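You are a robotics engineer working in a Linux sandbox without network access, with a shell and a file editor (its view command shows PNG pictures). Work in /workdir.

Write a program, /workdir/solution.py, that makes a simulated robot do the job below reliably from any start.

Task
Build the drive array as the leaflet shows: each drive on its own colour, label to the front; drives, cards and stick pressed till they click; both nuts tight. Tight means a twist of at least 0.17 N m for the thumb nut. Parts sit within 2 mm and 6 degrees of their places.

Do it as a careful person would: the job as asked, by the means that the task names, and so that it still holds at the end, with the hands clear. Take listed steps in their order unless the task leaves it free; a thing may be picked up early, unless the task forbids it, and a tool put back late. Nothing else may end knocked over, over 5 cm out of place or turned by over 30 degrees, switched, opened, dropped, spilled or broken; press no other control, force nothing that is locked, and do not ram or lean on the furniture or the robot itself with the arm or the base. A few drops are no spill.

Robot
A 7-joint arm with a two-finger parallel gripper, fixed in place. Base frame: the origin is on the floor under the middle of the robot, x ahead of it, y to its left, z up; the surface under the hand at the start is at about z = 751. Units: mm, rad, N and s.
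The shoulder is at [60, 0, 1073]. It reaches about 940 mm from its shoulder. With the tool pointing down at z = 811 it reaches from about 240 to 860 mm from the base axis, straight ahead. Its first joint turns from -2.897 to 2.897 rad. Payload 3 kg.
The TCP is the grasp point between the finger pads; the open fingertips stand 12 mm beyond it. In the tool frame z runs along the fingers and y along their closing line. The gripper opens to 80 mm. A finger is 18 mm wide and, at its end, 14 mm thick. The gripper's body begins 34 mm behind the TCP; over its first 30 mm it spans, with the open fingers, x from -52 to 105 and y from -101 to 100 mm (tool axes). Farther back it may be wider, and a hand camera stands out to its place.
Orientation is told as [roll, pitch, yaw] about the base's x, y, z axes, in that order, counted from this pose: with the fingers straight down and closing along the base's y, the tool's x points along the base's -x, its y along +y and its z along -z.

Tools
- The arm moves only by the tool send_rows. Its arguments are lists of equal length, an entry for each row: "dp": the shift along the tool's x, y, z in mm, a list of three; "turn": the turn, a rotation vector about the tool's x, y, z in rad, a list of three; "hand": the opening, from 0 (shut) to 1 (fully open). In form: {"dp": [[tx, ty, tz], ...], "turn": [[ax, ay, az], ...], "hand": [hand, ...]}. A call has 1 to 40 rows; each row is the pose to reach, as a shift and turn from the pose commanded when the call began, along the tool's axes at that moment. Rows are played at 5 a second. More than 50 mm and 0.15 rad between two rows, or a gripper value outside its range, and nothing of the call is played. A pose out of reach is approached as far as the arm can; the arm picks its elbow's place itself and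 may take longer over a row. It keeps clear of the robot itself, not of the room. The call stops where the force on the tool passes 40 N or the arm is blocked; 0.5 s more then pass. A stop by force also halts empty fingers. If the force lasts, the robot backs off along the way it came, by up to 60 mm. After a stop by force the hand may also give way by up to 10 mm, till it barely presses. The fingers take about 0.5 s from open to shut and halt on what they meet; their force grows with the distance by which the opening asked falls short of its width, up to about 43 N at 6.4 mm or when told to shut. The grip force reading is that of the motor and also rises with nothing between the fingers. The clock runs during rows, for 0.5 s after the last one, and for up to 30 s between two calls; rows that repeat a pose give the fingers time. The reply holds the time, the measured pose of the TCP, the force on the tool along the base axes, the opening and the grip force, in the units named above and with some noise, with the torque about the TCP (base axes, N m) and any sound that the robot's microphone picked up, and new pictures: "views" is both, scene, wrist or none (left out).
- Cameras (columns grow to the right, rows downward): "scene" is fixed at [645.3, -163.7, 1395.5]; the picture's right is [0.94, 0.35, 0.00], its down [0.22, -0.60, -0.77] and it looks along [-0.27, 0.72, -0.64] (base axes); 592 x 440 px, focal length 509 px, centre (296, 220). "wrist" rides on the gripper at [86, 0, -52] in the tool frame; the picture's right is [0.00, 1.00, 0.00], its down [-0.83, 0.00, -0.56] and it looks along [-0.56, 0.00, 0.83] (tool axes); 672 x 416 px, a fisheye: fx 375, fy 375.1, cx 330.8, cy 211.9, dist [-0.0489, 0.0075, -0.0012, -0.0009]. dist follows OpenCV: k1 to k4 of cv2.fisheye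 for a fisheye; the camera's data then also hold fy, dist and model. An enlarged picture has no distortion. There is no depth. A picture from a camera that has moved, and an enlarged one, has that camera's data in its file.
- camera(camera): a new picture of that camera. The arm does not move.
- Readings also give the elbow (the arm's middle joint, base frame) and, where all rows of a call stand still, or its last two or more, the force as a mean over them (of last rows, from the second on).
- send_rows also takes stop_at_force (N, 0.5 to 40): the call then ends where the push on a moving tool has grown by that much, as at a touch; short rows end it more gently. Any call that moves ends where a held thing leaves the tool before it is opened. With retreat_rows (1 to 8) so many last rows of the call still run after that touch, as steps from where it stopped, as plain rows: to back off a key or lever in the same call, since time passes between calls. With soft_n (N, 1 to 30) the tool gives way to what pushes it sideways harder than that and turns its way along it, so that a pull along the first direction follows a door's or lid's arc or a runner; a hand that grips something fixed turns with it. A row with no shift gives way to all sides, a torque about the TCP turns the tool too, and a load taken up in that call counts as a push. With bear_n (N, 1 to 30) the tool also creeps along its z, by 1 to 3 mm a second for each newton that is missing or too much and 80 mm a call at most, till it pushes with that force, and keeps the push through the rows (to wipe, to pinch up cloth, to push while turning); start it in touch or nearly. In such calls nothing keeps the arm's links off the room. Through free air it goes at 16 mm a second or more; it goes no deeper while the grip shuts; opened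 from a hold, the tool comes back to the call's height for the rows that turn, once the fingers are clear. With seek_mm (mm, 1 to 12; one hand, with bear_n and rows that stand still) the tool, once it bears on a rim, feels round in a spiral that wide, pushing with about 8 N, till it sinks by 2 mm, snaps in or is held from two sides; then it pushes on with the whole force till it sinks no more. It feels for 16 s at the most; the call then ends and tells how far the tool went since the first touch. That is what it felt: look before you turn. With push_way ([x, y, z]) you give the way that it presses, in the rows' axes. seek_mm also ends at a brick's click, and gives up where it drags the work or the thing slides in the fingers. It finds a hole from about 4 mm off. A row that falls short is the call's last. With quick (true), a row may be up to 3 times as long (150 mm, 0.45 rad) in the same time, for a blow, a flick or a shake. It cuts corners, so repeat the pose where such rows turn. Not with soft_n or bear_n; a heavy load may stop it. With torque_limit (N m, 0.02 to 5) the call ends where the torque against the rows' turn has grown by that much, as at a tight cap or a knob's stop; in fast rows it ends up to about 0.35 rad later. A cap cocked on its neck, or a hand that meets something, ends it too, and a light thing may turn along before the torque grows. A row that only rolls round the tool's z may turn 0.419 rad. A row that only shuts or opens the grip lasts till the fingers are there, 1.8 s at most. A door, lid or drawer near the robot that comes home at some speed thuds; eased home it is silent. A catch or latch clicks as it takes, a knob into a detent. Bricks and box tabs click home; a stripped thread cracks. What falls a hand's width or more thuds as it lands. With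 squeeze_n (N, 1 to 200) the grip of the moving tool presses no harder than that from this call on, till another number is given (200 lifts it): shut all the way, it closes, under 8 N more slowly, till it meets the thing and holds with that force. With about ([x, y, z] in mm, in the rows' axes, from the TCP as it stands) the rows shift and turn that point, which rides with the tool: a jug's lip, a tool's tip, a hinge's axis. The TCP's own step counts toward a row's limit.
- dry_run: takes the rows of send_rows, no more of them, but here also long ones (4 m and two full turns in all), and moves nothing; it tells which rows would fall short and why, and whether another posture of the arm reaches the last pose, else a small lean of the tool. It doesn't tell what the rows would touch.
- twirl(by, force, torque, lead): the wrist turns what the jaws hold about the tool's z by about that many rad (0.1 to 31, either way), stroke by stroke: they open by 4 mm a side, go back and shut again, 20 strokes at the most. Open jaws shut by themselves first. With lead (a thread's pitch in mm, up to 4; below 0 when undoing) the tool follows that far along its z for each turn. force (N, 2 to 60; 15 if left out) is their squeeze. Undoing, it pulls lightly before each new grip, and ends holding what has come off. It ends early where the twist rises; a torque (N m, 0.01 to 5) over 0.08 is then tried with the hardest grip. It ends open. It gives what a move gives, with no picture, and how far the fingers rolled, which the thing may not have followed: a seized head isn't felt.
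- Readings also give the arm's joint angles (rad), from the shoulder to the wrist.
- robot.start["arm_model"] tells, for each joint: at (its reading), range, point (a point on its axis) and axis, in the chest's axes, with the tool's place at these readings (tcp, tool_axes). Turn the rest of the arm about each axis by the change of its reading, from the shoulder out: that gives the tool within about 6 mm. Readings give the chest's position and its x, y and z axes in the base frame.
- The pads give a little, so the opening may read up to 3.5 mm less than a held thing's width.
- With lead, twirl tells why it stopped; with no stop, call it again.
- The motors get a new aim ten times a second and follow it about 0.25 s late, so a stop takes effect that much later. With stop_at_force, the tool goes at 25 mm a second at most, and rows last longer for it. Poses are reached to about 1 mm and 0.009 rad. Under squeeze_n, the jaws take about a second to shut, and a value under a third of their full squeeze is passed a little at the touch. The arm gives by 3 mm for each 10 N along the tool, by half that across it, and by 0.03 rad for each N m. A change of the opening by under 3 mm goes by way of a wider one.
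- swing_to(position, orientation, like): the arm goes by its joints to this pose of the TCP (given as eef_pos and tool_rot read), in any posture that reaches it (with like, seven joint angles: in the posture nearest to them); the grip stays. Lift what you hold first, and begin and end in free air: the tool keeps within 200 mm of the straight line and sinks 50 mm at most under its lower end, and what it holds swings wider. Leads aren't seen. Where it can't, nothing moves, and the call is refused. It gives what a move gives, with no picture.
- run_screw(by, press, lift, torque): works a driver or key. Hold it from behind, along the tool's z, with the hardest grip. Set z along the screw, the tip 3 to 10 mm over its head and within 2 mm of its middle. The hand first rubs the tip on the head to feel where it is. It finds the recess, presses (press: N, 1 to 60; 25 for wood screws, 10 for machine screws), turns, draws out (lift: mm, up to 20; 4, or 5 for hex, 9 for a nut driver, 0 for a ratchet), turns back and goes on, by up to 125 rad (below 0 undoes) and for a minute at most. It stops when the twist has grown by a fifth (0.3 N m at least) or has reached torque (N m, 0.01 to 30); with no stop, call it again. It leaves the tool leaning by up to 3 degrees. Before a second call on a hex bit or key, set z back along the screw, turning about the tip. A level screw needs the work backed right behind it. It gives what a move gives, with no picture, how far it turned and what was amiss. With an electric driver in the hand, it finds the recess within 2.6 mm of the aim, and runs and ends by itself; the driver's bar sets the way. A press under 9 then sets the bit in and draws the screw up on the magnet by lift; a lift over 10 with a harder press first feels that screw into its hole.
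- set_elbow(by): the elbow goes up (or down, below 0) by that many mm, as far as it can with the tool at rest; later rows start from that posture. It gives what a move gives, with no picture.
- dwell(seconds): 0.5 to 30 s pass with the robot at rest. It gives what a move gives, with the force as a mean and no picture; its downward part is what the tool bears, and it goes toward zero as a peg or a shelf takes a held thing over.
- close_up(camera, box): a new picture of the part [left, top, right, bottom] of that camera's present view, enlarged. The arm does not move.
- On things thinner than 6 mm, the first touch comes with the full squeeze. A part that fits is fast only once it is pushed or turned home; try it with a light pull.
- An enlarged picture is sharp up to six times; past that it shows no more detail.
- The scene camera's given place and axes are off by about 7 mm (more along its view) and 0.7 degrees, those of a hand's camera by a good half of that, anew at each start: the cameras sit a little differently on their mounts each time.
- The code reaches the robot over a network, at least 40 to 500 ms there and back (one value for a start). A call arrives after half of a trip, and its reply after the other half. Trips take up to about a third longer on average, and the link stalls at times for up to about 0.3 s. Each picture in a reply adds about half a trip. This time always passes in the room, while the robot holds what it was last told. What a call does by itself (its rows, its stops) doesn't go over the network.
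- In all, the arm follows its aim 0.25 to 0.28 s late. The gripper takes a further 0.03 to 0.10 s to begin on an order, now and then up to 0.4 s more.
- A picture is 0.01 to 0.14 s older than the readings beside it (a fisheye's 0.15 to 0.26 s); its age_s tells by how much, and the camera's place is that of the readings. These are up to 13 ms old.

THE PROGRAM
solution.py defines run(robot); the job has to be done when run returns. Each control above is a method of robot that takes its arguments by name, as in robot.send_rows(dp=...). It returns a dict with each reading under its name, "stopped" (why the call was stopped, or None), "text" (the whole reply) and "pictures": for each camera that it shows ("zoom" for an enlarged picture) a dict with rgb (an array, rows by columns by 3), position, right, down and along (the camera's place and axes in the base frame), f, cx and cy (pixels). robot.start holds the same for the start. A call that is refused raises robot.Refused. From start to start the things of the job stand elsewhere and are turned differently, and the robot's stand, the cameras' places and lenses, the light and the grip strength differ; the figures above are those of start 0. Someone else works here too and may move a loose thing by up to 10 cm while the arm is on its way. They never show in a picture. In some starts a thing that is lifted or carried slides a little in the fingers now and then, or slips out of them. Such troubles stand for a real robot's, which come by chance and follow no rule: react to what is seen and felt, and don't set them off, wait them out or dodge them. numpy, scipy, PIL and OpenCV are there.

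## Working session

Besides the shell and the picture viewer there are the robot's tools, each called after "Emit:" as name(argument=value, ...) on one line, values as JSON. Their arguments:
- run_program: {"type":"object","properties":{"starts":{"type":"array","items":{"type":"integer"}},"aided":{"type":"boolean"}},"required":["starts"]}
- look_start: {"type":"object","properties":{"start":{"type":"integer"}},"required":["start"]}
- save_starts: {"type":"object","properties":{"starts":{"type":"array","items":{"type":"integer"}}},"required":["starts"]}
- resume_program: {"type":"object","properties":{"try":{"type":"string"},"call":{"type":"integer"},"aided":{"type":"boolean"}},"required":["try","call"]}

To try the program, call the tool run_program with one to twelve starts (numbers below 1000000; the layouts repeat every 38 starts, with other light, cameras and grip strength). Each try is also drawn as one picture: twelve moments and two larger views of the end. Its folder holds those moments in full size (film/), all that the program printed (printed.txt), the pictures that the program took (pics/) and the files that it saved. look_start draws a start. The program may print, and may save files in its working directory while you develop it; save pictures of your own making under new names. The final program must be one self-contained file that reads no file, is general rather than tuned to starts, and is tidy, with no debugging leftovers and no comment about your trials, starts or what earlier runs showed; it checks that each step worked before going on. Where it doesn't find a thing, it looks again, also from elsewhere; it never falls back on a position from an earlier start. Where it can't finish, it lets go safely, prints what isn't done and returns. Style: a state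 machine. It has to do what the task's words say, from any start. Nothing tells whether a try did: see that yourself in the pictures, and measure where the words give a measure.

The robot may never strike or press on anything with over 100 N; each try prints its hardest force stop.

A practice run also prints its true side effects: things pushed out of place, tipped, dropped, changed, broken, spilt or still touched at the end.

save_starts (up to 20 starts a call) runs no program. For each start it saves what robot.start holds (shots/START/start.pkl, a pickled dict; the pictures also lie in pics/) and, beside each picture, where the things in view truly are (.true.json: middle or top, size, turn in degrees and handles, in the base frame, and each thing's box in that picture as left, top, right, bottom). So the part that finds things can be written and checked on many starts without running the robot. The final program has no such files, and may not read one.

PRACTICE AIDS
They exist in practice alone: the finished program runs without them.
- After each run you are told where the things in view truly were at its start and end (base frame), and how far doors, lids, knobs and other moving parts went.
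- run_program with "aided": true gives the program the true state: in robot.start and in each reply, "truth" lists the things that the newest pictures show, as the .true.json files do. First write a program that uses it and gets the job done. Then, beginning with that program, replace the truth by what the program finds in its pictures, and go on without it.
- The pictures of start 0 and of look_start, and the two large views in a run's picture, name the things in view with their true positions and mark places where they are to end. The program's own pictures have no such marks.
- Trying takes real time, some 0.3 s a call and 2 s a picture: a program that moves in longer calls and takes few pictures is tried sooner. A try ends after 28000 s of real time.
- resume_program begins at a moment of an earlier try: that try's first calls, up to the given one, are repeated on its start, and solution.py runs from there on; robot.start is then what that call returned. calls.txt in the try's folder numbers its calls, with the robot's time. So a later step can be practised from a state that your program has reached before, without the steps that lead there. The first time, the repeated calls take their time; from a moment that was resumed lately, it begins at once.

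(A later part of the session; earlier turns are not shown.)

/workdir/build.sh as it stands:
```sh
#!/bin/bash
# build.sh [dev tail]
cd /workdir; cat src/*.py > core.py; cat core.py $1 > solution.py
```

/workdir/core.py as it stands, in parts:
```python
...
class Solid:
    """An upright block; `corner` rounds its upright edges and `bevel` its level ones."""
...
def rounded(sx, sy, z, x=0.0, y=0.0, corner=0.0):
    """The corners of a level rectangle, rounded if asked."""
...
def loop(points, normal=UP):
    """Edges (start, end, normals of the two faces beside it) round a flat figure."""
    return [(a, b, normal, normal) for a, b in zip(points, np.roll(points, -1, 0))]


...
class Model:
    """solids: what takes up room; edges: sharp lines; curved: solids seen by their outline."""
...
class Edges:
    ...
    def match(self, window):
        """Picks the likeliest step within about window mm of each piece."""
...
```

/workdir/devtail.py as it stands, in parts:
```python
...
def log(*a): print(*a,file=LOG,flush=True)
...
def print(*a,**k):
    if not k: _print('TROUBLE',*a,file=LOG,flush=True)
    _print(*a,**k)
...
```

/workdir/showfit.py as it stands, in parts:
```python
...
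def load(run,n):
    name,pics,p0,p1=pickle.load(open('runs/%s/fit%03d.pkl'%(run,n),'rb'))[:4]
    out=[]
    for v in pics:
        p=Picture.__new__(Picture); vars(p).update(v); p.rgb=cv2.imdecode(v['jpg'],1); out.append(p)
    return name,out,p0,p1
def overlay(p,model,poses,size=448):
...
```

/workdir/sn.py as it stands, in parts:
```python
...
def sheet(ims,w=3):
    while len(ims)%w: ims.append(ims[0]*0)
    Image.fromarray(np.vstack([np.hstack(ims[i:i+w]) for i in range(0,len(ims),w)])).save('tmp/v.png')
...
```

```bash
cd /workdir && cat src/55_parts.py; cat src/50_room.py; cat ev.sh seg.sh showfit.py sn.py dev.sh ed.py
```

```text
# ----------------------------------------------------------------------------- parts and grips

# A way to grip: across the part's x (axis 0) or y (axis 1), whose faces are `width` apart, `length`
# long and reach from `low` up to `top`; they lie `middle` off the part's origin.
Jaws = namedtuple('Jaws', 'axis width length low top cost middle', defaults=(0.0, 0.0))

# turns, flips: how many turns about z (0: any) and about x leave it the same; sides: on which it may
# come to lie; lifted: how high its holder keeps it; entry: how far it slides into its seat; early: how
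# far above the seat it may be let go; click: whether it is pressed home; weight: in N.
Kind = namedtuple('Kind', 'turns flips sides lifted entry early click weight jaws')
KINDS = {
    'battery': Kind(2, 1, 'yx', 0, 8, 4, False, 0.5, [Jaws(0, 17.8, 28, 2, 41.5), Jaws(1, 33.5, 12, 2, 41.5, 0.1)]),
    'memory': Kind(2, 1, 'x', 6, 5, 0, True, 0.1, [Jaws(0, 4, 64, 8, 29), Jaws(1, 68, 1.4, 8, 30, 0.5)]),
    'card': Kind(1, 1, 'xX', 6, 8, 4, True, 0.5, [Jaws(0, 1.6, 91.7, 10, 64)]),
    'filter': Kind(2, 4, 'x', 6, 10, 6, False, 0.2, [Jaws(0, 6, 59.7, 10, 60), Jaws(1, 59.7, 6, 10, 60, 0.1)]),
    'stick': Kind(2, 1, 'yx', 6, 11, 4, True, 0.1, [Jaws(1, 8, 13, 14, 47), Jaws(0, 18, 3, 14, 47, 0.2)]),
    'fan': Kind(2, 4, 'x', 0, 10, 6, False, 0.8, [Jaws(1, 59.7, 24.8, 2, 60), Jaws(0, 24.8, 59.7, 2, 60, 0.2)]),
    'comb': Kind(1, 1, 'yYxX', 0, 134, 28, False, 1.05, [Jaws(0, 20, 96, 2, 60, middle=2.3)]),
    'sleeve': Kind(0, 2, 'y', 0, 74, 16, False, 0.3, [Jaws(0, 15, 1, 2, 57)]),
    'drive': Kind(1, 1, 'y', 6, 54, 10, True, 1.1, [Jaws(0, 69.8, 9.2, 60, 110), Jaws(1, 9.6, 69.8, 60, 110, 0.2)]),
    'plate': Kind(2, 1, '', 0, 17, 0, False, 1.4, [Jaws(0, 14, 58, 4, 19.5)]),
    'nut': Kind(0, 1, 'yz', 0, 13, 0, False, 0.4, [Jaws(0, 24, 1, 10, 20)]),
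}
ON_POSTS, SWAYING = ('comb', 'sleeve', 'plate', 'nut'), ('memory', 'drive')

# The quarter turns that bring the side along an axis (a capital: against it) down.
SIDES = {'x': (0, 1, 0), 'X': (0, -1, 0), 'y': (-1, 0, 0), 'Y': (1, 0, 0), 'z': (2, 0, 0)}

PAD, TIP = np.array([0.0, 0.0, 3.0]), np.array([0.0, 0.0, 12.0])
TIPS = rounded(18.4, 0, 12)
PAD_POINTS = np.array([(x, 0, z) for x in range(-8, 9, 2) for z in range(-5, 12, 2)])
LEANS = np.radians([0, 7, -7, 14, -14, 21, -21, 28, -28, 36, -36, 45, -45, 55, -55, 65, -65])

# hold: the tool's pose in the part's frame
Grip = namedtuple('Grip', 'hold width cost')


@functools.lru_cache(None)
def hand_skin(opening):
    """Points on the fingers and on the near side of the gripper's body."""
    finger = FINGER_SKIN[::3] + [0, opening / 2, 0]
    return np.vstack([BODY_SKIN[BODY_SKIN[:, 2] > -70], finger, finger * [1, -1, 1]])


def hold_at(pad, across, approach):
    R = np.c_[np.cross(across, approach), across, approach]
    return frame(pad - R @ PAD, R)


def hand_fits(model, hold, width):
    """Whether the hand, holding the part like that, touches it with nothing but its pads."""
    pads = apply(hold, PAD_POINTS + [[(0, width / 2, 0)], [(0, -width / 2, 0)]])
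    return (min(solid.gap(pads).min() for solid in model.solids) > -0.7
            and min(solid.gap(apply(hold, hand_skin(width + 6))).min() for solid in model.solids) > 1)


@functools.lru_cache(None)
def grips_of(kind):
    """All firm grips on an upright part; the cost grows with lean, leverage and a small or shallow hold."""
    grips = []
    for jaws in KINDS[kind].jaws:
        across = np.eye(3)[jaws.axis]
        along = np.cross(UP, across)
        reach = jaws.length / 2 - 4
        offsets = spaced(0, reach, 11) if reach > 2 else {'drive': [0, 3, 6.5], 'sleeve': [0, 3, 6.5, 8.5]}.get(kind, [0])
        depths = [d for d in (24, 16, 8, 4.5, 1) if jaws.top - d > jaws.low]
        sides = (1, -1) if KINDS[kind].turns == 1 else (1,)
        for side, offset, lean, depth in itertools.product(sides, np.unique([offsets, np.negative(offsets)]),
                                                           LEANS, depths):
            hold = hold_at(across * jaws.middle + along * offset + UP * (jaws.top - depth),
                           side * across, rot(across * lean) @ -UP)
            pad = apply(hold, PAD_POINTS)
            on = (np.abs(pad @ along) < jaws.length / 2 + 0.6) & (pad[:, 2] > jaws.low) & (pad[:, 2] < jaws.top)
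            share = on.mean() * 18 / min(max(jaws.length, 2), 18)
            if share > 0.3 and hand_fits(MODELS[kind], hold, jaws.width):
                leverage = abs(offset) / (12 if reach <= 2 else 40)
                slight = 2 * max(0.9 - share, 0) ** 2 + ((22 - depth) ** 2 - (22 - depths[0]) ** 2) / 250
                grips.append(Grip(hold, jaws.width, jaws.cost + 0.8 * abs(lean) + lean ** 2 + leverage + slight))
    return grips


@functools.lru_cache(None)
def grips_all_round(kind):
    """Grips on a fallen part; some take it with just the corner of the pads that comes down to the table."""
    model, grips = MODELS[kind], []
    low, high = model.corners.min(0), model.corners.max(0)
    for solid, axis, angle in itertools.product(model.solids, range(3), np.radians(np.arange(0, 360, 7.5))):
        width, inplane = 2 * solid.half[axis], [(axis + 1) % 3, (axis + 2) % 3]
        if not 5 < width < 72 or (axis == 1 and not KINDS[kind].turns):
            continue
        face = np.maximum(solid.half - np.array([solid.corner, solid.corner, solid.bevel]) * (0.3 if axis == 2 else 1), 1)
        corner = 9 * (abs(np.sin(angle)) + abs(np.cos(angle))) + 1
        across, approach = np.eye(3)[axis], np.zeros(3)
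        approach[inplane] = np.cos(angle), np.sin(angle)
        places = [{*solid.middle[k] + spaced(-1, 1, 10 / face[k]) * max(face[k] - 5, 0), low[k] + corner, high[k] - corner,
                   *(s.middle[k] - s.half[k] - corner - 0.2 for s in model.solids if s is not solid)} for k in inplane]
        for place, side in itertools.product(itertools.product(*places), (1, -1)):
            pad = solid.middle.copy()
            pad[inplane] = place
            hold = hold_at(pad, side * across, approach)
            on = (np.abs(apply(hold, PAD_POINTS) - solid.middle) <= face).all(1).sum()
            if on > 3 and hand_fits(model, hold, width):
                leverage = KINDS[kind].weight * np.linalg.norm(pad - model.middle) / 60
                grips.append(Grip(hold, width, 4 / np.sqrt(on) + leverage))
    return grips


@functools.lru_cache(None)
def presses_of(kind):
    """All ways to set the shut fingers' tips on the top of a kind of part."""
    model, presses = MODELS[kind], []
    top = max(model.solids, key=lambda solid: solid.middle[2] + solid.half[2])
    long = np.eye(3)[top.half[:2].argmax()]
    for yaw, lean, shift, offset in itertools.product(np.arange(24) * np.pi / 12, np.radians([0, 10, -10, 20, -20]),
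                                                      (0, 5, -5), (0, 0.3, -0.3, 0.6, -0.6)):
        R = rot(UP * yaw) @ rot([0, lean, 0]) @ TOOL_DOWN
        touch = TIP + [9 * np.sign(-R[2, 0]) if lean else shift, 0, 0]
        hold = frame(top.middle + (UP + offset * long) * top.half - R @ touch, R)
        seam = abs(R[:, 0] @ long) if top.half.min() < 3 else 0
        gap = min(solid.gap(apply(hold, hand_skin(0))).min() for solid in model.solids)
        if not (lean and shift) and seam < 0.9 and gap > -0.5:
            presses.append(Grip(hold, 0.0, 2 * abs(lean) + abs(shift) / 25 + 1.5 * abs(offset) + seam / 3))
    return presses


def turned_over(model, turn):
    """That turn about the middle of the box that holds the model."""
    middle = (model.corners.min(0) + model.corners.max(0)) / 2
    return frame(middle, rot(turn)) @ frame(-middle)


def lying(model, side):
    """The model's pose as it lies on that side, over the origin."""
    R = rot(np.pi / 2 * np.array(SIDES[side]))
    corners = model.corners @ R.T
    return frame(-np.r_[(corners.min(0) + corners.max(0))[:2] / 2, corners[:, 2].min()], R)


class Thing:
    """A part, with its step in the leaflet and the seats (in the chassis' frame) that it may take.

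    rests: its poses on a bare table; strayed: whether it has been lost from sight, and so may have fallen.
    """

    def __init__(self, step, name, kind, colours, seats):
        self.step, self.name, self.kind, self.colours, self.seats = step, name, kind, colours, seats
        self.model = MODELS[kind]
        self.turns, self.flips, sides, self.lifted, self.entry, self.early, self.click, self.weight, _ = KINDS[kind]
        self.rests = [np.eye(4)] * (kind not in ('card', 'memory')) + [lying(self.model, side) for side in sides]
        self.pose = self.seat = self.holder = None
        self.done, self.strayed, self.parked, self.facing = False, False, 0, 0.0

    def lose(self):
        self.pose, self.strayed = None, True

    def likely_rests(self):
        """Upright as it has stood; once it has strayed, also on its sides."""
        stood = [flat(z=self.lifted * (not self.parked))]
        return stood + [T for T in self.rests if self.strayed and not np.allclose(T, stood[0])]

    def regrips(self, pose):
        """How often the hand has to turn it, from that pose, till it stands."""
        level = any(abs(pose[2, jaws.axis]) < 0.5 for jaws in KINDS[self.kind].jaws)
        return 0 if upright(pose) else 1 if pose[2, 2] > -0.5 and (level or not self.turns) else 2

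    @property
    def twins(self):
        """The turns about its z after which it is the same."""
        count = self.turns or 24
        return np.array([flat(yaw=2 * np.pi * k / count) for k in range(count)])

    def holder_at(self, pose):
        """(model, pose) of the plate and the slot that it stands in."""
        x, y = 2 * self.model.solids[0].half[:2]
        solids = [Solid(x + 50, y + 40, -self.lifted, 0), Solid(x + 6, y + 6, 0, 10)]
        return Model(solids), flat(*pose[:3, 3], yaw_of(pose))


def leaflet_parts():
    """The parts in the leaflet's order."""
    def posts(z):
        return [flat(-POST_X, 0, z), flat(POST_X, 0, z, np.pi)]

    def drives(step, *colours):
        return [Thing(step, f'{c} drive', 'drive', [None, c], [flat(0, BAYS[c], 20)]) for c in colours]

    def pair(step, name, kind, colour, z):
        return [Thing(step, f'{n} {name}', kind, [colour], posts(BOARD + z)) for n in ('first', 'second')]

    return [Thing(2, 'purple battery', 'battery', ['purple'], [flat(-107.3, -37.6, BOARD)]),
            Thing(2, 'memory card', 'memory', ['teal'], [flat(-108, 24, BOARD)]),
            Thing(3, 'red controller card', 'card', ['crimson'], [flat(-72, 0, BOARD)]),
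            Thing(4, 'dust filter', 'filter', ['white'], [flat(110.4, 14.5, BOARD)]),
            Thing(4, 'orange stick', 'stick', ['orange'], [flat(95, -48, BOARD)]),
            Thing(5, 'fan', 'fan', ['black'], [flat(79.5, 14.5, BOARD)]),
            *pair(6, 'comb', 'comb', 'white', 0), *pair(7, 'sleeve', 'sleeve', 'steel', 60),
            *drives(8, 'green', 'blue'), *drives(9, 'yellow', 'red'),
            Thing(10, 'top plate', 'plate', ['steel', 'black'], [flat(0, 0, BOARD + 117)]),
            *pair(11, 'thumb nut', 'nut', 'brass', 121)]


# start, end: the part's poses when the fingers have shut and when they open; openings: of the
# fingers there; seated: whether the end is at its seat
Plan = namedtuple('Plan', 'cost grip start end openings seated')

# For each grip: the least cost of taking or leaving the part, and the pose and the opening for it.
Choice = namedtuple('Choice', 'cost pose opening')


class Planner:
    """Chooses a grip that the hand has room for where a part is and where it goes."""
    TAKE, LEAVE, TURN = {14: 0, 9: 0.15, 5.5: 0.5}, {8: 0, 5.5: 0.15, 3.5: 0.5}, {60: 0, 45: 0, 30: 0}

    def __init__(self, room, obstacles, part, grips=None):
        self.room, self.obstacles, self.part = room, obstacles, part
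        self.relief = Relief(room.mat, obstacles)
        self.grips = grips or (grips_of if upright(part.pose) else grips_all_round)(part.kind)
        self.holds = np.array([grip.hold for grip in self.grips])
        self.widths = np.array([grip.width for grip in self.grips])
        self.costs = np.array([grip.cost for grip in self.grips])

    def reach_costs(self, tools, rise):
        """The cost of tool poses, and of the ways straight up from them, to the arm and at the walls."""
        lifted = np.stack([tools] * 3)
        lifted[..., 2, 3] += np.array([0, rise / 2, rise])[:, None]
        posture, gap = self.room.margin(lifted, hand_corners(self.widths.max() + 10))
        q = posture.joints
        cost = (3 * np.maximum(1.1 - q[..., 2], 0) + np.maximum(np.abs(q[..., 3]) - 0.6, 0)
                + 2 * np.maximum(0.45 - q[..., 4], 0) + 3 * np.maximum(0.1 - posture.slack, 0)
                + np.maximum(1 - gap / 25, 0) + np.maximum(1 - gap / 5, 0))
        return np.where((posture.slack > 0) & (gap > 0), cost, np.inf).max(0), posture.balls[0]

    def feasible(self, pose):
        """Which grips on the part at that pose point downward, close level and keep above the table."""
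        rows = pose[2] @ self.holds
        body, tips = ((rows[:, :3] @ points.T).min(1) + rows[:, 3] - self.room.table for points in (BODY_CORNERS, TIPS))
        return (rows[:, 2] < -0.2) & (np.abs(rows[:, 1]) < 0.2) & (body > 1.6) & (tips > 0.3)

    def choose(self, poses, spares, usable=True, surcharge=0.0, best=None):
        """The Choice among poses of the part, for the grips that are usable; spares: {mm of opening: cost}."""
        count = len(self.grips)
        best = best or Choice(np.full(count, np.inf), np.stack([np.eye(4)] * count), np.zeros(count))
        for pose in poses:
            k = np.flatnonzero(usable & (best.cost > surcharge + 0.05) & self.feasible(pose))
            if not len(k):
                continue
            cost, balls = self.reach_costs(pose @ self.holds[k], self.room.table + self.room.ABOVE_ALL - pose[2, 3])
            k, cost, balls = (v[cost + surcharge < best.cost[k]] for v in (k, cost + surcharge, balls))
            tools = pose @ self.holds[k]
            gap = self.relief.body_gap(tools, balls)
            k, tools, cost = (v[gap > 2.5] for v in (k, tools, cost + np.maximum(1 - gap / 10, 0)))
            for spare, extra in spares.items():
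                opening = np.minimum(self.widths[k] + spare, 80)
                gap = self.relief.finger_gap(tools, opening)
                total = np.where(gap > 0.9, cost + extra + 1.5 * np.maximum(1 - gap / 4, 0), np.inf)
                better = total < best.cost[k]
                best.cost[k[better]], best.pose[k[better]], best.opening[k[better]] = total[better], pose, opening[better]
        return best

    def take(self, pose, usable=True):
        """The Choice for taking the part; a comb may be turned on the spot by the fingers as they shut."""
        part = self.part
        turns = np.arange(1 if upright(pose) else part.flips) * 2 * np.pi / part.flips
        poses = np.vstack([pose @ turned_over(part.model, (a, 0, 0)) @ part.twins for a in turns])
< truncated lines 266-320 >
...) < part.regrips(rest)], axis=0)
            usable = self.cheapest(np.where(self.feasible(raised(rest, self.room.table)), take.cost, np.inf), 200)
            for poses in self.stands(rest) if usable.any() and best.cost > 4 * part.regrips(rest) else ():
                plan = self.join(take, self.choose(poses, self.TAKE, usable), False)
                cost = plan.cost + 4 * part.regrips(rest)
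                if cost < best.cost and not upright(rest):
                    cost += min((self.costs + self.take(plan.end, further).cost).min(), 50)
                if cost < best.cost:
                    best = plan._replace(cost=cost)
        return best

    def plan(self, pose, seats):
        """The cheapest Plan: to a seat, or to a free spot from where another grip takes it there."""
        part, take = self.part, self.take(pose)
        if not upright(pose):
            seated, parked = self.join(take, self.leave(seats, np.isfinite(take.cost)), True), self.to_rest(take)
            if seated.cost + 4 < parked.cost + 2 * part.parked or parked.cost > 50:
                return seated
            return parked
        leave = self.leave(seats)
        best = self.join(take, leave, True)
        if part.turns == 1 and angle_between(best.start, pose) > 0.1:
            best = best._replace(cost=np.inf)
        detour = 1.5 + 2 * bool(part.holder) + 2 * part.parked
        least = (self.costs + take.cost).min() + (self.costs + leave.cost).min() + self.costs.min() + detour
        if best.cost > least and upright(part.rests[0]):
            first, second = self.cheapest(take.cost), self.cheapest(leave.cost)
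            for poses in self.stands(part.rests[0]):
                there = self.join(take, self.choose(poses, self.TAKE, first), False)
                if there.cost < best.cost:
                    cost = there.cost + self.join(self.choose(poses, self.TAKE, second), leave, True).cost + detour
                    if cost < best.cost:
                        best = there._replace(cost=cost)
        return best

    def onward(self, seats):
        """The Plan for the part as it is held: to one of the seats if that can be, else to a free spot."""
        held = Choice(np.zeros(1), np.eye(4)[None], np.full(1, 80.0))
        plan = self.join(held, self.leave(seats), True)
        return plan if np.isfinite(plan.cost) else self.to_rest(held)

# ----------------------------------------------------------------------------- room for the hand

def skin(solids, step):
    """Points on the outer faces of some blocks."""
    faces = []
    for solid in solids:
        grid = np.array(list(itertools.product(*[spaced(-h, h, step) for h in solid.half])))
        faces.append(grid[(np.abs(grid) > solid.half - 1e-6).any(1)] + solid.middle)
    points = np.vstack(faces)
    probes = points[:, None] + 0.5 * np.vstack([np.eye(3), -np.eye(3)])
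    return points[(np.min([solid.gap(probes) for solid in solids], axis=0) > 0.1).any(1)]


BODY = [Solid(39, 202, -46, -34), Solid(48, 204, -64, -46), Solid(56, 206, -80, -64), Solid(64, 208, -126, -80),
        Solid(25, 32, -81, -45, -40), Solid(31, 27, -79, -45, 91), Solid(50, 14, -98, -68, 56),
        Solid(70, 68, -152, -113, 0, -58)]
BODY_SKIN, FINGER_SKIN = skin(BODY, 6), skin(finger_solids(0, [1]), 3)
BODY_CORNERS = np.vstack([s.vertices() for s in BODY])


def hand_corners(opening=80.0):
    return np.vstack([BODY_CORNERS, Solid(18.6, opening + 28, -6, 12).vertices()])


HAND_CORNERS = hand_corners()


def placed(tools, points):
    return points @ np.swapaxes(tools[..., :3, :3], -1, -2) + tools[..., None, :3, 3]


class Relief:
    """For each height, how far a spot on the table is from the nearest thing that stands higher."""
    CELL, SIZE = 0.5, MAT + 200

    def __init__(self, mat, obstacles):
        self.back = inverse(mat @ flat(*-self.SIZE / 2))
        shapes = [apply(self.back @ pose, solid.vertices()) for model, pose in obstacles for solid in model.solids]
        tops = np.array([2 * np.ceil(shape[:, 2].max() / 2 - 0.1) for shape in shapes])
        self.tops = np.unique(tops)
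        free = np.ones(np.int32(self.SIZE[::-1] / self.CELL), np.uint8)
        self.layers = np.full((len(self.tops) + 1, *free.shape), 255, np.uint8)
        for level in reversed(range(len(self.tops))):
            for k in np.flatnonzero(tops == self.tops[level]):
                cv2.fillConvexPoly(free, cv2.convexHull(np.int32(shapes[k][:, :2] / self.CELL * 8)), 0, shift=3)
            self.layers[level] = cv2.convertScaleAbs(cv2.distanceTransform(free, cv2.DIST_L2, 5), alpha=4 * self.CELL)

    def gaps(self, tools, points):
        """For each tool pose, the gaps beside points that are given in its axes."""
        p = placed(np.float32(self.back @ tools), np.float32(points))
        column, row = (np.clip(np.int32(p[..., k] / self.CELL + 0.5), 0, self.layers.shape[2 - k] - 1) for k in (0, 1))
        return self.layers[np.searchsorted(self.tops, p[..., 2] - 1.5), row, column] / np.float32(4) * (p[..., 2] > 0.3)

    def finger_gap(self, tools, openings):
        sides = [tools @ frame(R=np.diag([1, side, 1])) for side in (1, -1)]
        for side in sides:
            side[..., :3, 3] += side[..., :3, 1] * np.reshape(openings, (-1, 1)) / 2
        return np.min([self.gaps(side, FINGER_SKIN).min(-1) for side in sides], axis=0)

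    def body_gap(self, tools, balls):
        above = placed(self.back @ tools, BODY_CORNERS)[..., 2].min(-1)
        gap = np.minimum(self.gaps(tools, BODY_SKIN).min(-1), above + 1)
        for sink, girth in ((1.0, 0.6), (0.8, 0.85), (0.5, 1.0)):
            beside = self.gaps(np.eye(4), balls - sink * Chain.RADII[:, None] * UP) - girth * Chain.RADII
            gap = np.minimum(gap, np.where(beside < 0, 0, 60).min(-1))
        return gap


class Room:
    """The mat (x to the wall at its left end, y to the robot), and the ways above it."""
    ABOVE_ALL = POST_TOP + 27

    def __init__(self, chain, mat):
        self.chain, self.mat = chain, mat
        self.leaflet, self.wall = mat @ flat(20, -MAT[1] / 2 - 25), MAT[0] / 2 + 22

    @property
    def table(self):
        return self.mat[2, 3]

    def wall_gap(self, points):
        """Distance from the wall beside the mat and from the leaflet that leans behind it."""
        p = apply(inverse(self.leaflet), points)
        beyond = np.maximum(p @ LEAFLET_UP - LEAFLET[1], p[..., 0] - LEAFLET[0] / 2) - 8
        leaflet = np.maximum(p @ np.cross(LEAFLET_UP, (1, 0, 0)) - 3, beyond)
        return np.minimum(self.wall - apply(inverse(self.mat), points)[..., 0], leaflet)

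    def allow_for(self, model, pose):
        """The wall cannot be nearer than a thing that leans on it."""
        reach = apply(inverse(self.mat) @ pose, model.corners)[:, 0].max()
        self.wall = np.clip(reach - 1, self.wall, MAT[0] / 2 + 25)

    def off_wall(self, model, pose):
        """The shift that takes a thing clear of the wall."""
        return -self.mat[:3, 0] * max(0.0, 4 - self.wall_gap(apply(pose, model.corners)).min())

    def margin(self, tools, outline=HAND_CORNERS):
        """The arm's posture for tool poses, and its distance from wall and leaflet."""
        posture = self.chain.solve(tools)
        gap = np.minimum((self.wall_gap(posture.balls) - self.chain.RADII).min(-1),
                         self.wall_gap(placed(tools, outline)).min(-1))
        return posture, gap

    def too_low(self, tools, outline):
        return self.table + self.ABOVE_ALL - placed(tools, outline)[..., 2].min(-1)

    def aloft(self, tool, outline=HAND_CORNERS):
        """The pose raised till the hand and its load are above everything on the table."""
        return raised(tool, max(0.0, self.too_low(tool, outline)))

    def legs(self, start, goal, outline, depth=3):
        """Stops on the way between two poses aloft, so that no swing sinks; and all poses passed."""
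        passed = self.chain.sweep(*(self.chain.solve(T).joints for T in (start, goal)))
        dips = self.too_low(np.array(passed), outline)
        if dips.max() < 8 or depth == 0:
            return [goal], passed
        stop = raised(passed[dips.argmax()], dips.max() + 10)
        first, second = self.legs(start, stop, outline, depth - 1), self.legs(stop, goal, outline, depth - 1)
        return first[0] + second[0], first[1] + second[1]

    def route(self, start, goal, outline):
        """Stops between two poses aloft, by a detour where the wall asks for it."""
        middle = self.chain.solve(frame(self.mat[:3, 3] + UP * 330, TOOL_DOWN)).joints
        ways = [[start, goal]]
        for share in (0.4, 1.0):
            a, b = (self.aloft(self.chain.tool(np.r_[(q + share * (middle - q))[:5], q[5]]), outline)
                    for q in self.chain.solve(np.array([start, goal])).joints)
            ways += [[start, a, goal], [start, b, goal], [start, a, b, goal]]
        best, best_gap = None, -np.inf
        for way in ways:
            stops, passed = (sum(lists, []) for lists in zip(*[self.legs(a, b, outline) for a, b in zip(way, way[1:])]))
            gaps = self.margin(np.array(passed), outline)[1]
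            gap = min(gaps.min() - min(gaps[0], gaps[-1], 30) + 1, 0)
            if gap > best_gap:
                best, best_gap = stops, gap
            if gap == 0:
                break
        return best

    def viewpoints(self, target, distances, spare=30):
        """Free tool poses above everything from which the hand camera looks at the target."""
        out = unit((target - self.chain.shoulder) * [1, 1, 0])
        turns = [rot(np.cross(out, UP) * lean) @ rot(UP * yaw) @ rot([0, pitch, 0]) @ TOOL_DOWN
                 for lean in (0, 0.3) for pitch in (0, 0.3, 0.6) for yaw in np.arange(24) * np.pi / 12]
        tools = np.array([[frame(target - R @ (CAMERA_PLACE + d * CAMERA_AXES[2]), R) for d in distances] for R in turns])
        posture, gap = self.margin(tools)
        free = (posture.slack > 0.05) & (gap > spare) & (self.too_low(tools, HAND_CORNERS) < 0)
        nearest = free & (free.cumsum(1) == 1)
        return tools[nearest], posture.joints[nearest]
#!/bin/bash
# ev.sh run pattern [before] [after] [nth]: log lines round an event
n=$(grep -n "$2" /workdir/runs/$1/log.txt | sed -n "${5:-1}p" | cut -d: -f1)
sed -n "$((n-${3:-8})),$((n+${4:-4}))p" /workdir/runs/$1/log.txt | sed -e "s/{'stop_at_force': \([0-9]*\)[0-9.]*}/<\1/" -e "s/{'bear_n': \([0-9.]*\)[^}]*}/seek\1/" -e 's/send_ //' -e 's/, / /g' -e 's/  */ /g' -e 's/\[ /[/g' -e 's/ \]/]/g' -e 's/ t[0-9]* F/ F/' -e 's/ pic[0-9]*//' -e 's/; the commanded pose.*//' -e 's/the tool went since the first touch/went/' | { [ -n "$Q" ] && cat || sed -e 's/Q \[[^]]*\] //'; } | grep -v '^   at\|^ at ' | cut -c1-${W:-150}
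#!/bin/bash
# seg.sh run from_call to_call
awk -v a=$2 -v b=$3 '{ if (match($0,/#[0-9]+/)) n=substr($0,RSTART+1,RLENGTH-1)+0; if (n>=a && n<=b) print }' /workdir/runs/$1/log.txt | sed -e "s/{'stop_at_force': \([0-9.]*\)}/<\1/" -e 's/send_ //' -e 's/, / /g' -e 's/  */ /g' -e 's/\[ /[/g' -e 's/ \]/]/g' -e 's/ sd \[.*//' -e 's/ t[0-9]* F/ F/' -e 's/ pic[0-9]*//' | { [ -n "$Q" ] && cat || sed -e 's/Q \[[^]]*\] //'; } | grep -v '^ #[0-9]* [0-9]* <5 F[^|]*o [0-9.]* $' | cut -c1-${W:-170}
import sys,pickle
from core import *
from PIL import Image
def load(run,n):
    name,pics,p0,p1=pickle.load(open('runs/%s/fit%03d.pkl'%(run,n),'rb'))[:4]
    out=[]
    for v in pics:
        p=Picture.__new__(Picture); vars(p).update(v); p.rgb=cv2.imdecode(v['jpg'],1); out.append(p)
    return name,out,p0,p1
def overlay(p,model,poses,size=448):
    im=np.uint8(255*(p.rgb/255.)**0.7).copy()
    for pose,col in zip(poses,[(0,255,255),(255,0,255),(255,255,0)]):
        pts,sp=model.seen_edges(apply(inverse(pose),p.eye))
        ok=p.unhidden(apply(pose,pts))
        for a,b in zip(p.project(apply(pose,pts-sp*.25))[ok],p.project(apply(pose,pts+sp*.25))[ok]):
            if np.abs(a).max()<5000 and np.abs(b).max()<5000: cv2.line(im,tuple(np.int32(a*16)),tuple(np.int32(b*16)),col,1,cv2.LINE_AA,4)
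    s=size/max(im.shape[:2]); im=cv2.resize(im,None,fx=s,fy=s,interpolation=cv2.INTER_AREA)
    o=np.zeros((size,size,3),np.uint8); o[:im.shape[0],:im.shape[1]]=im; return o
if __name__=='__main__':
    ims=[]; args=sys.argv[2:]; size=448
    if args[-1].startswith('s'): size=int(args.pop()[1:])
    for a in args:
        name,pics,p0,p1=load(sys.argv[1],int(a))
        for p in pics: ims.append(overlay(p,MODELS[name],[p0,p1],size))
    w=min(len(ims),max(1,1350//size))
    while len(ims)%w: ims.append(ims[0]*0)
    Image.fromarray(np.vstack([np.hstack(ims[i:i+w]) for i in range(0,len(ims),w)])).save('tmp/v.png')
from showfit import *
import glob,re
np.set_printoptions(precision=2,suppress=True,linewidth=200)
def unpacked(v):
    p=Picture.__new__(Picture); vars(p).update(v); p.rgb=cv2.imdecode(v['jpg'],1); return p
def snaps(run): return sorted(int(re.findall(r'snap(\d+)',f)[0]) for f in glob.glob('runs/%s/snap*.pkl'%run))[1:]
def snap(run,n=None):
    z=pickle.load(open('runs/%s/snap0.pkl'%run,'rb')); d=pickle.load(open('runs/%s/snap%d.pkl'%(run,n or snaps(run)[0]),'rb'))
    d['pics']=[unpacked(v) for v in z['pics']]; d['start']=z['start']
    d['scenepic']=Picture(z['start']['pictures']['scene'],np.eye(4),d['eyes']['mounts']['scene'],[])
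    return d
def sheet(ims,w=3):
    while len(ims)%w: ims.append(ims[0]*0)
    Image.fromarray(np.vstack([np.hstack(ims[i:i+w]) for i in range(0,len(ims),w)])).save('tmp/v.png')
class FakeRobot:
    def __init__(s,start): s.start=start
def job_at(run,n):
    d=snap(run,n); job=Job(FakeRobot(d['start'])); vars(job.arm).update(d['arm']); vars(job).update(d['job']); sc=job.scene; vars(sc).update(d['scene']); vars(sc.eyes).update(d['eyes'])
    sc.room=Room(job.arm.chain,d['mat']); sc.room.leaflet=d['leaflet']; sc.pictures=d['pics']; order=[]
    for v in d['parts']:
        p=next(p for p in sc.parts if p.name==v['name']); vars(p).update({k:x for k,x in v.items() if k not in('entry','click','seats','weight','early')}); order.append(p)
    if d['part'] is not None: job.part=order[d['part']]
    return job
def brief(T): return '%s r%s'%(T[:3,3].round(1),np.degrees(rotvec(T[:3,:3])).round(1))
#!/bin/bash
# dev.sh [run_folder call] ["only list"]
cd /workdir; ./build.sh devtail.py
if [ -n "$1" ] && [ "$1" != "-" ]; then echo "RESUME=('/workdir/runs/$1',$2)" >> solution.py; fi
if [ -n "$3" ]; then echo "ONLY=$3" >> solution.py; fi
python3 -c "import ast;ast.parse(open('solution.py').read())"
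def sub(path, old, new, count=1):
    path='/workdir/'+path; s=open(path).read(); assert old in s, (path, old); open(path,'w').write(s.replace(old,new,count))
def span(path, start, end, new):
    path='/workdir/'+path; s=open(path).read(); i=s.index(start); k=s.index(end,i) if end else len(s); open(path,'w').write(s[:i]+new+s[k:])
J,A,S,P,R,V,M,F='src/70_job.py','src/40_arm.py','src/60_sight.py','src/55_parts.py','src/50_room.py','src/30_vision.py','src/20_models.py','src/35_finder.py'
```

```bash
cd /workdir && sed -n 264,322p src/55_parts.py; grep -n "TROUBLE" runs/033_start44/log.txt runs/033_start49/log.txt runs/033_start52/log.txt runs/033_start50/log.txt | cut -c1-150; grep -n "chassis q" runs/033_start44/log.txt | tail -22 | cut -c1-140
```

```text
        turns = np.arange(1 if upright(pose) else part.flips) * 2 * np.pi / part.flips
        poses = np.vstack([pose @ turned_over(part.model, (a, 0, 0)) @ part.twins for a in turns])
        best = self.choose(poses, self.TAKE, usable)
        if part.kind == 'comb' and upright(pose) and (best.cost + self.costs).min() > 2.5:
            beside = Planner(self.room, self.obstacles + [(part.model, pose)], part)
            for way, pivot in itertools.product((1, -1), (0, 22, -22)):
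                near = np.abs(self.holds[:, 1] @ np.r_[PAD, 1] - pivot) < 12
                for angle in np.radians(np.arange(10, 61 - abs(pivot) / 2.2, 10)):
                    turned = pose @ flat(0, pivot, 0, way * angle) @ flat(0, -pivot)
                    drawn = shifted(turned, UP + self.room.off_wall(part.model, turned))
                    if self.relief.gaps(drawn, part.model.points).min() < 3:
                        break
                    beside.choose([turned], self.TURN, near, 2 + angle + abs(pivot) / 30, best)
        return best

    def leave(self, seats, usable=True):
        """The Choice for leaving the part at one of the seats, or in its guide a little above it."""
        part, best = self.part, None
        for early in np.unique(np.minimum(np.arange(0, 30, 4), part.early)):
            surcharge = 0.3 * bool(early) + early / 18
            best = self.choose([raised(seat, early) for seat in seats], self.LEAVE, usable, surcharge, best)
        return best

    def join(self, take, leave, seated):
        total = self.costs + take.cost + leave.cost
        k = total.argmin()
        return Plan(total[k], self.grips[k], take.pose[k], leave.pose[k], (take.opening[k], leave.opening[k]), seated)

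    def cheapest(self, costs, count=40):
        total = self.costs + costs
        return total <= min(np.sort(total)[:count][-1], 99)

    def free_spots(self):
        """Poses on the mat, in easy reach, with the most room round them."""
        points = apply(self.room.mat, lattice(range(-320, 241, 20), range(-120, 141, 20), 0))
        around = np.vstack([circle(d, 1) for d in (1, 60, 120, 170)])
        room = np.minimum(self.relief.gaps(np.eye(4), points[:, None] + around), 30)
        awkward = np.abs(np.linalg.norm((points - self.room.chain.shoulder)[:, :2], axis=1) - 500)
        score = room.mean(1) - np.maximum(awkward - 60, 0) / 15 - 100 * (room[:, :32].min(1) < 28)
        spots = []
        while len(spots) < 3 and score.max() > -50:
            spots.append(flat(*points[score.argmax()]))
            score[np.linalg.norm(points - spots[-1][:3, 3], axis=1) < 90] = -100
        return spots

    def stands(self, rest):
        """The ways to set the part on a free spot in that rest, each with its twins."""
        twins = self.part.twins if upright(rest) else np.eye(4)[None]
        yaws = np.arange(0, 2 * np.pi / len(twins) - 0.01, np.pi / 6)
        return [spot @ flat(yaw=yaw) @ rest @ twins for spot in self.free_spots() for yaw in yaws]

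    def to_rest(self, take):
        """The Plan to a free spot: upright if the grips allow, else such that the next grip can turn it further."""
        part, best = self.part, self.join(take, take._replace(cost=np.inf), False)
        for rest in part.rests:
            further = np.any([self.feasible(raised(T, self.room.table + 1)) for T in part.rests + part.seats
                              if part.regrips(T) < part.regrips(rest)], axis=0)
            usable = self.cheapest(np.where(self.feasible(raised(rest, self.room.table)), take.cost, np.inf), 200)
            for poses in self.stands(rest) if usable.any() and best.cost > 4 * part.regrips(rest) else ():
runs/033_start44/log.txt:607:TROUBLE second thumb nut: the chassis is not where it was
runs/033_start44/log.txt:627:TROUBLE second thumb nut: it is not at its seat
runs/033_start44/log.txt:631:TROUBLE second thumb nut: it was not found
runs/033_start44/log.txt:635:TROUBLE second thumb nut: it was not found
runs/033_start44/log.txt:639:TROUBLE second thumb nut: it was not found
runs/033_start44/log.txt:641:TROUBLE Not done: second thumb nut
runs/033_start44/log.txt:646:TROUBLE The drive array is built.
runs/033_start49/log.txt:229:TROUBLE first comb: it does not go in
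runs/033_start49/log.txt:612:TROUBLE second thumb nut: the chassis is not where it was
runs/033_start49/log.txt:623:TROUBLE second thumb nut: the chassis is not where it was
runs/033_start49/log.txt:634:TROUBLE second thumb nut: the chassis is not where it was
runs/033_start49/log.txt:652:TROUBLE second thumb nut: it is not at its seat
runs/033_start49/log.txt:656:TROUBLE second thumb nut: it was not found
runs/033_start49/log.txt:658:TROUBLE Not done: second thumb nut
runs/033_start49/log.txt:662:TROUBLE The drive array is built.
runs/033_start52/log.txt:39:TROUBLE memory card: it has left the fingers
runs/033_start52/log.txt:90:TROUBLE memory card: it was not found
runs/033_start52/log.txt:109:TROUBLE memory card: it was not found
runs/033_start52/log.txt:128:TROUBLE memory card: it was not found
runs/033_start52/log.txt:147:TROUBLE memory card: it was not found
runs/033_start52/log.txt:166:TROUBLE memory card: it was not found
runs/033_start52/log.txt:168:TROUBLE Not done: memory card, red controller card, dust filter, orange stick, fan, first comb, second comb, first sleeve
runs/033_start52/log.txt:590:TROUBLE top plate: the chassis is not where it was
runs/033_start52/log.txt:604:TROUBLE top plate: the chassis is not where it was
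runs/033_start52/log.txt:621:TROUBLE top plate: the chassis is not where it was
runs/033_start52/log.txt:637:TROUBLE top plate: the chassis is not where it was
runs/033_start52/log.txt:652:TROUBLE top plate: the chassis is not where it was
runs/033_start52/log.txt:659:TROUBLE Not done: top plate, first thumb nut, second thumb nut
runs/033_start52/log.txt:686:TROUBLE first thumb nut: the chassis is not where it was
runs/033_start52/log.txt:701:TROUBLE first thumb nut: the chassis is not where it was
runs/033_start52/log.txt:716:TROUBLE first thumb nut: the chassis is not where it was
runs/033_start52/log.txt:731:TROUBLE first thumb nut: the chassis is not where it was
runs/033_start52/log.txt:746:TROUBLE first thumb nut: the chassis is not where it was
runs/033_start52/log.txt:751:TROUBLE Not done: first thumb nut, second thumb nut
runs/033_start50/log.txt:584:TROUBLE second thumb nut: the chassis is not where it was
runs/033_start50/log.txt:625:TROUBLE The drive array is built.
406:    fit 95  chassis q0.82 [71] d [ 0.  -0.2  0. ] r[-0. -0. -0.]  s0.07
407:    fit 96  chassis q0.82 [71] d [ 0.  -0.2  0. ] r[-0. -0.  0.]  s0.07
441:    fit 103  chassis q0.94 [53, 53] d [0.2 0.1 0. ] r[-0. -0. -0.]  s0.06
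442:    fit 104  chassis q0.92 [53, 56] d [0.2 0.1 0. ] r[ 0.   0.  -0.1]  s0.07
486:    fit 112  chassis q0.92 [51, 44] d [-0.1  0.  -0. ] r[-0.  0.  0.]  s0.07
487:    fit 113  chassis q0.93 [51, 41] d [-0.1  0.1  0. ] r[ 0.  -0.   0.1]  s0.08
520:    fit 120  chassis q0.80 [13, 18] d [ 0.1 -0.   0. ] r[ 0. -0.  0.]  s0.22
521:    fit 121  chassis q0.78 [4, 5] d [-1.3  2.2  0. ] r[-0.  -0.  -0.2]  s0.34
549:    fit 128  chassis q0.84 [26, 18] d [-0.1 -0.1  0. ] r[0. 0. 0.]  s0.13
550:    fit 129  chassis q0.88 [25, 5] d [-0.1  1.5  0. ] r[-0.   0.  -0.1]  s0.20
599:    fit 137  chassis q0.37 [18, 15] d [0.  0.2 0. ] r[ 0. -0. -0.]  s0.16
600:    fit 138  chassis q0.53 [13, 4] d [-3.4  2.3  0. ] r[-0.   0.  -0.4]  s0.43
601:    fit 139  chassis q0.39 [15] d [0. 0. 0.] r[-0.  0.  0.]  s0.25
602:    fit 140  chassis q0.44 [4] d [-2.9  1.9  0. ] r[ 0.  -0.  -0.5]  s0.78
603:    fit 141  chassis q0.35 [19] d [-0.1  0.1  0. ] r[ 0.  0. -0.]  s0.25
604:    fit 142  chassis q0.36 [9] d [-2.2  1.2  0. ] r[ 0.  -0.  -0.5]  s0.78
605:    fit 143  chassis q0.73 [19] d [0.  0.1 0. ] r[ 0. -0. -0.]  s0.22
606:    fit 144  chassis q0.34 [12] d [1. 6. 0.] r[ 0. -0.  0.]  s0.76
612:    fit 146  chassis q0.59 [18, 17] d [-0.   0.1 -0. ] r[ 0. -0. -0.]  s0.29
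613:    fit 147  chassis q0.73 [18, 15] d [-1.   0.4  0. ] r[-0.   0.   0.4]  s0.19
614:    fit 148  chassis q0.66 [20] d [-0.1  0.1 -0. ] r[-0. -0. -0.]  s0.28
615:    fit 149  chassis q0.85 [13] d [-2.9  0.   0. ] r[0.  0.  0.6]  s0.35
```

```bash
cd /workdir && python3 showfit.py 033_start44 137 146 s660
```

```text
(no output)
```

View /workdir/tmp/v.png

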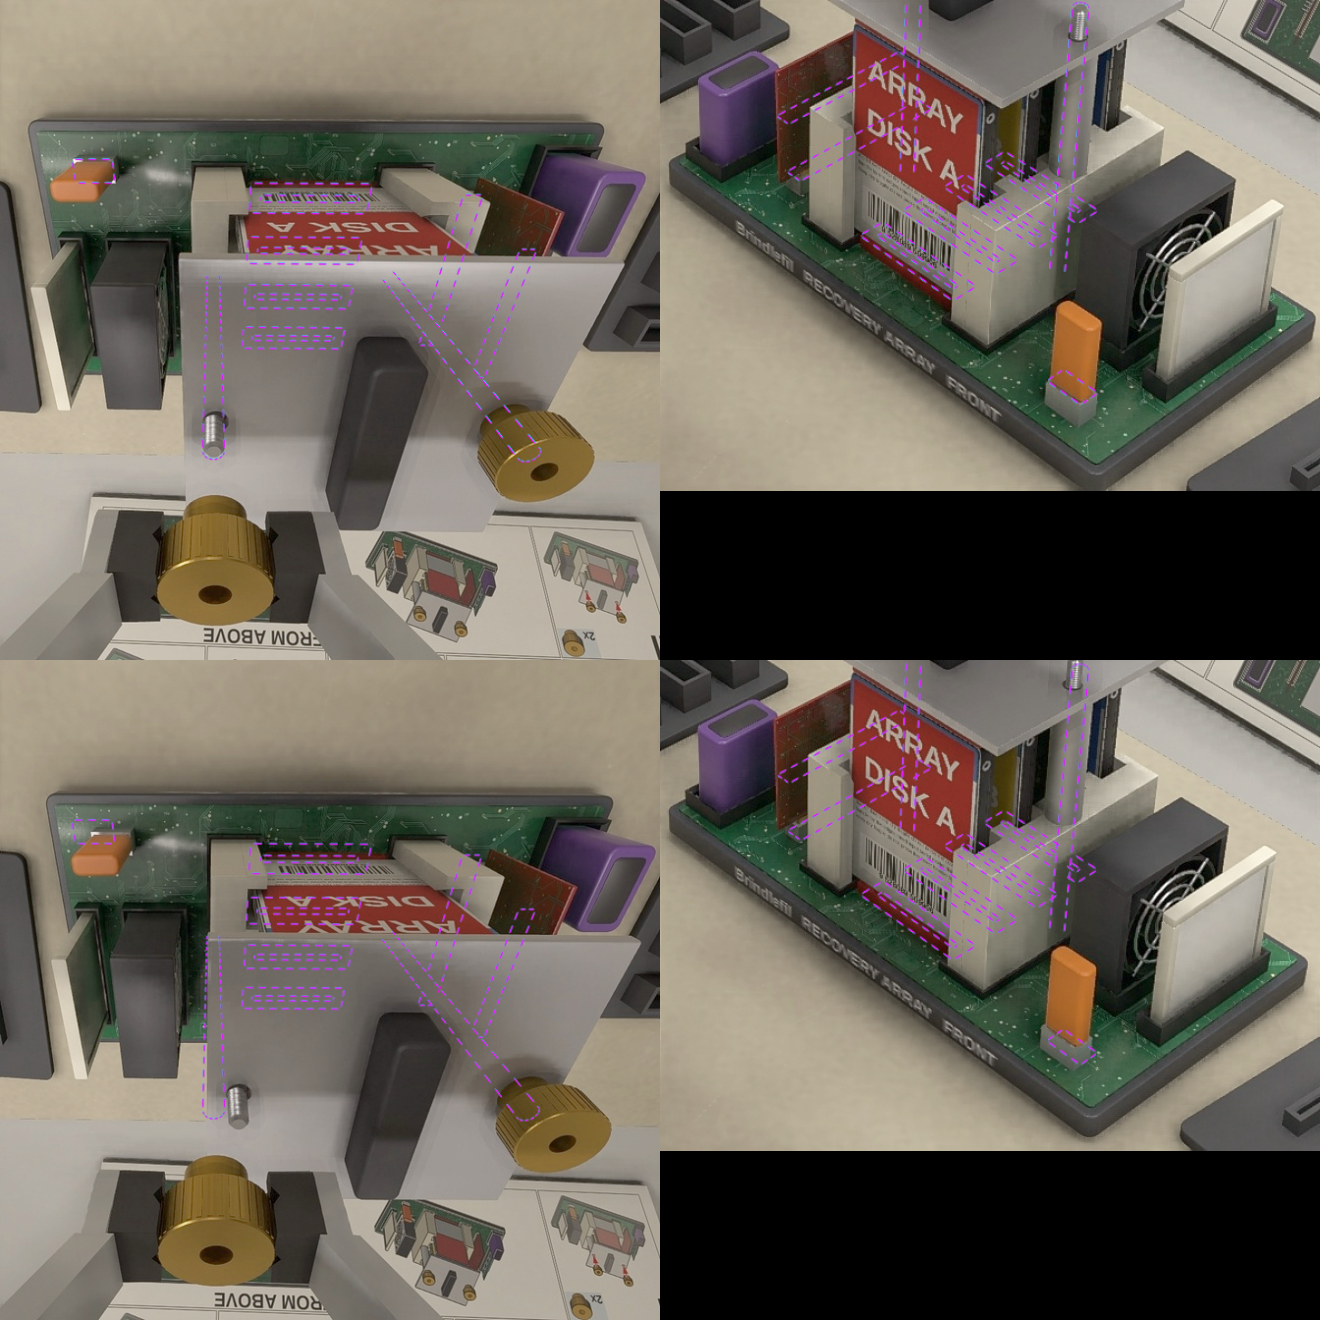

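```bash
cd /workdir && ./build.sh >/dev/null; cat > t32.py <<'EOF'
from sn import *
import re
rows=[]
for s in (38,39,43,46,44,50):
    run='033_start%d'%s
    for l in open('runs/%s/log.txt'%run):
        m=re.match(r'\s+fit (\d+)  chassis q([\d.]+) \[(\d+)\]',l)
        if m and float(m[2])>0.82 and int(m[3])>100: rows.append((run,int(m[1])))
print(len(rows))
rows=rows[::4]
data=[load(*r) for r in rows]
pickle.dump(rows,open('tmp/baserows.pkl','wb'))
def mk(v): 
    b=Solid(v[0],v[1],v[5],v[2],corner=v[3],bevel=v[4]); return Model([b],[],[b],step=9)
ims=[]
m=Model([Solid(250,132,0,12,corner=7,bevel=2.5)],loop(rounded(242,124,14)),[Solid(250,132,0,12,corner=7,bevel=2.5)])
for name,pics,p0,p1 in data[:4]:
    ims.append(overlay(pics[0],m,[p1],660))
sheet(ims,2)
EOF
python3 t32.py
```

```text
96
```

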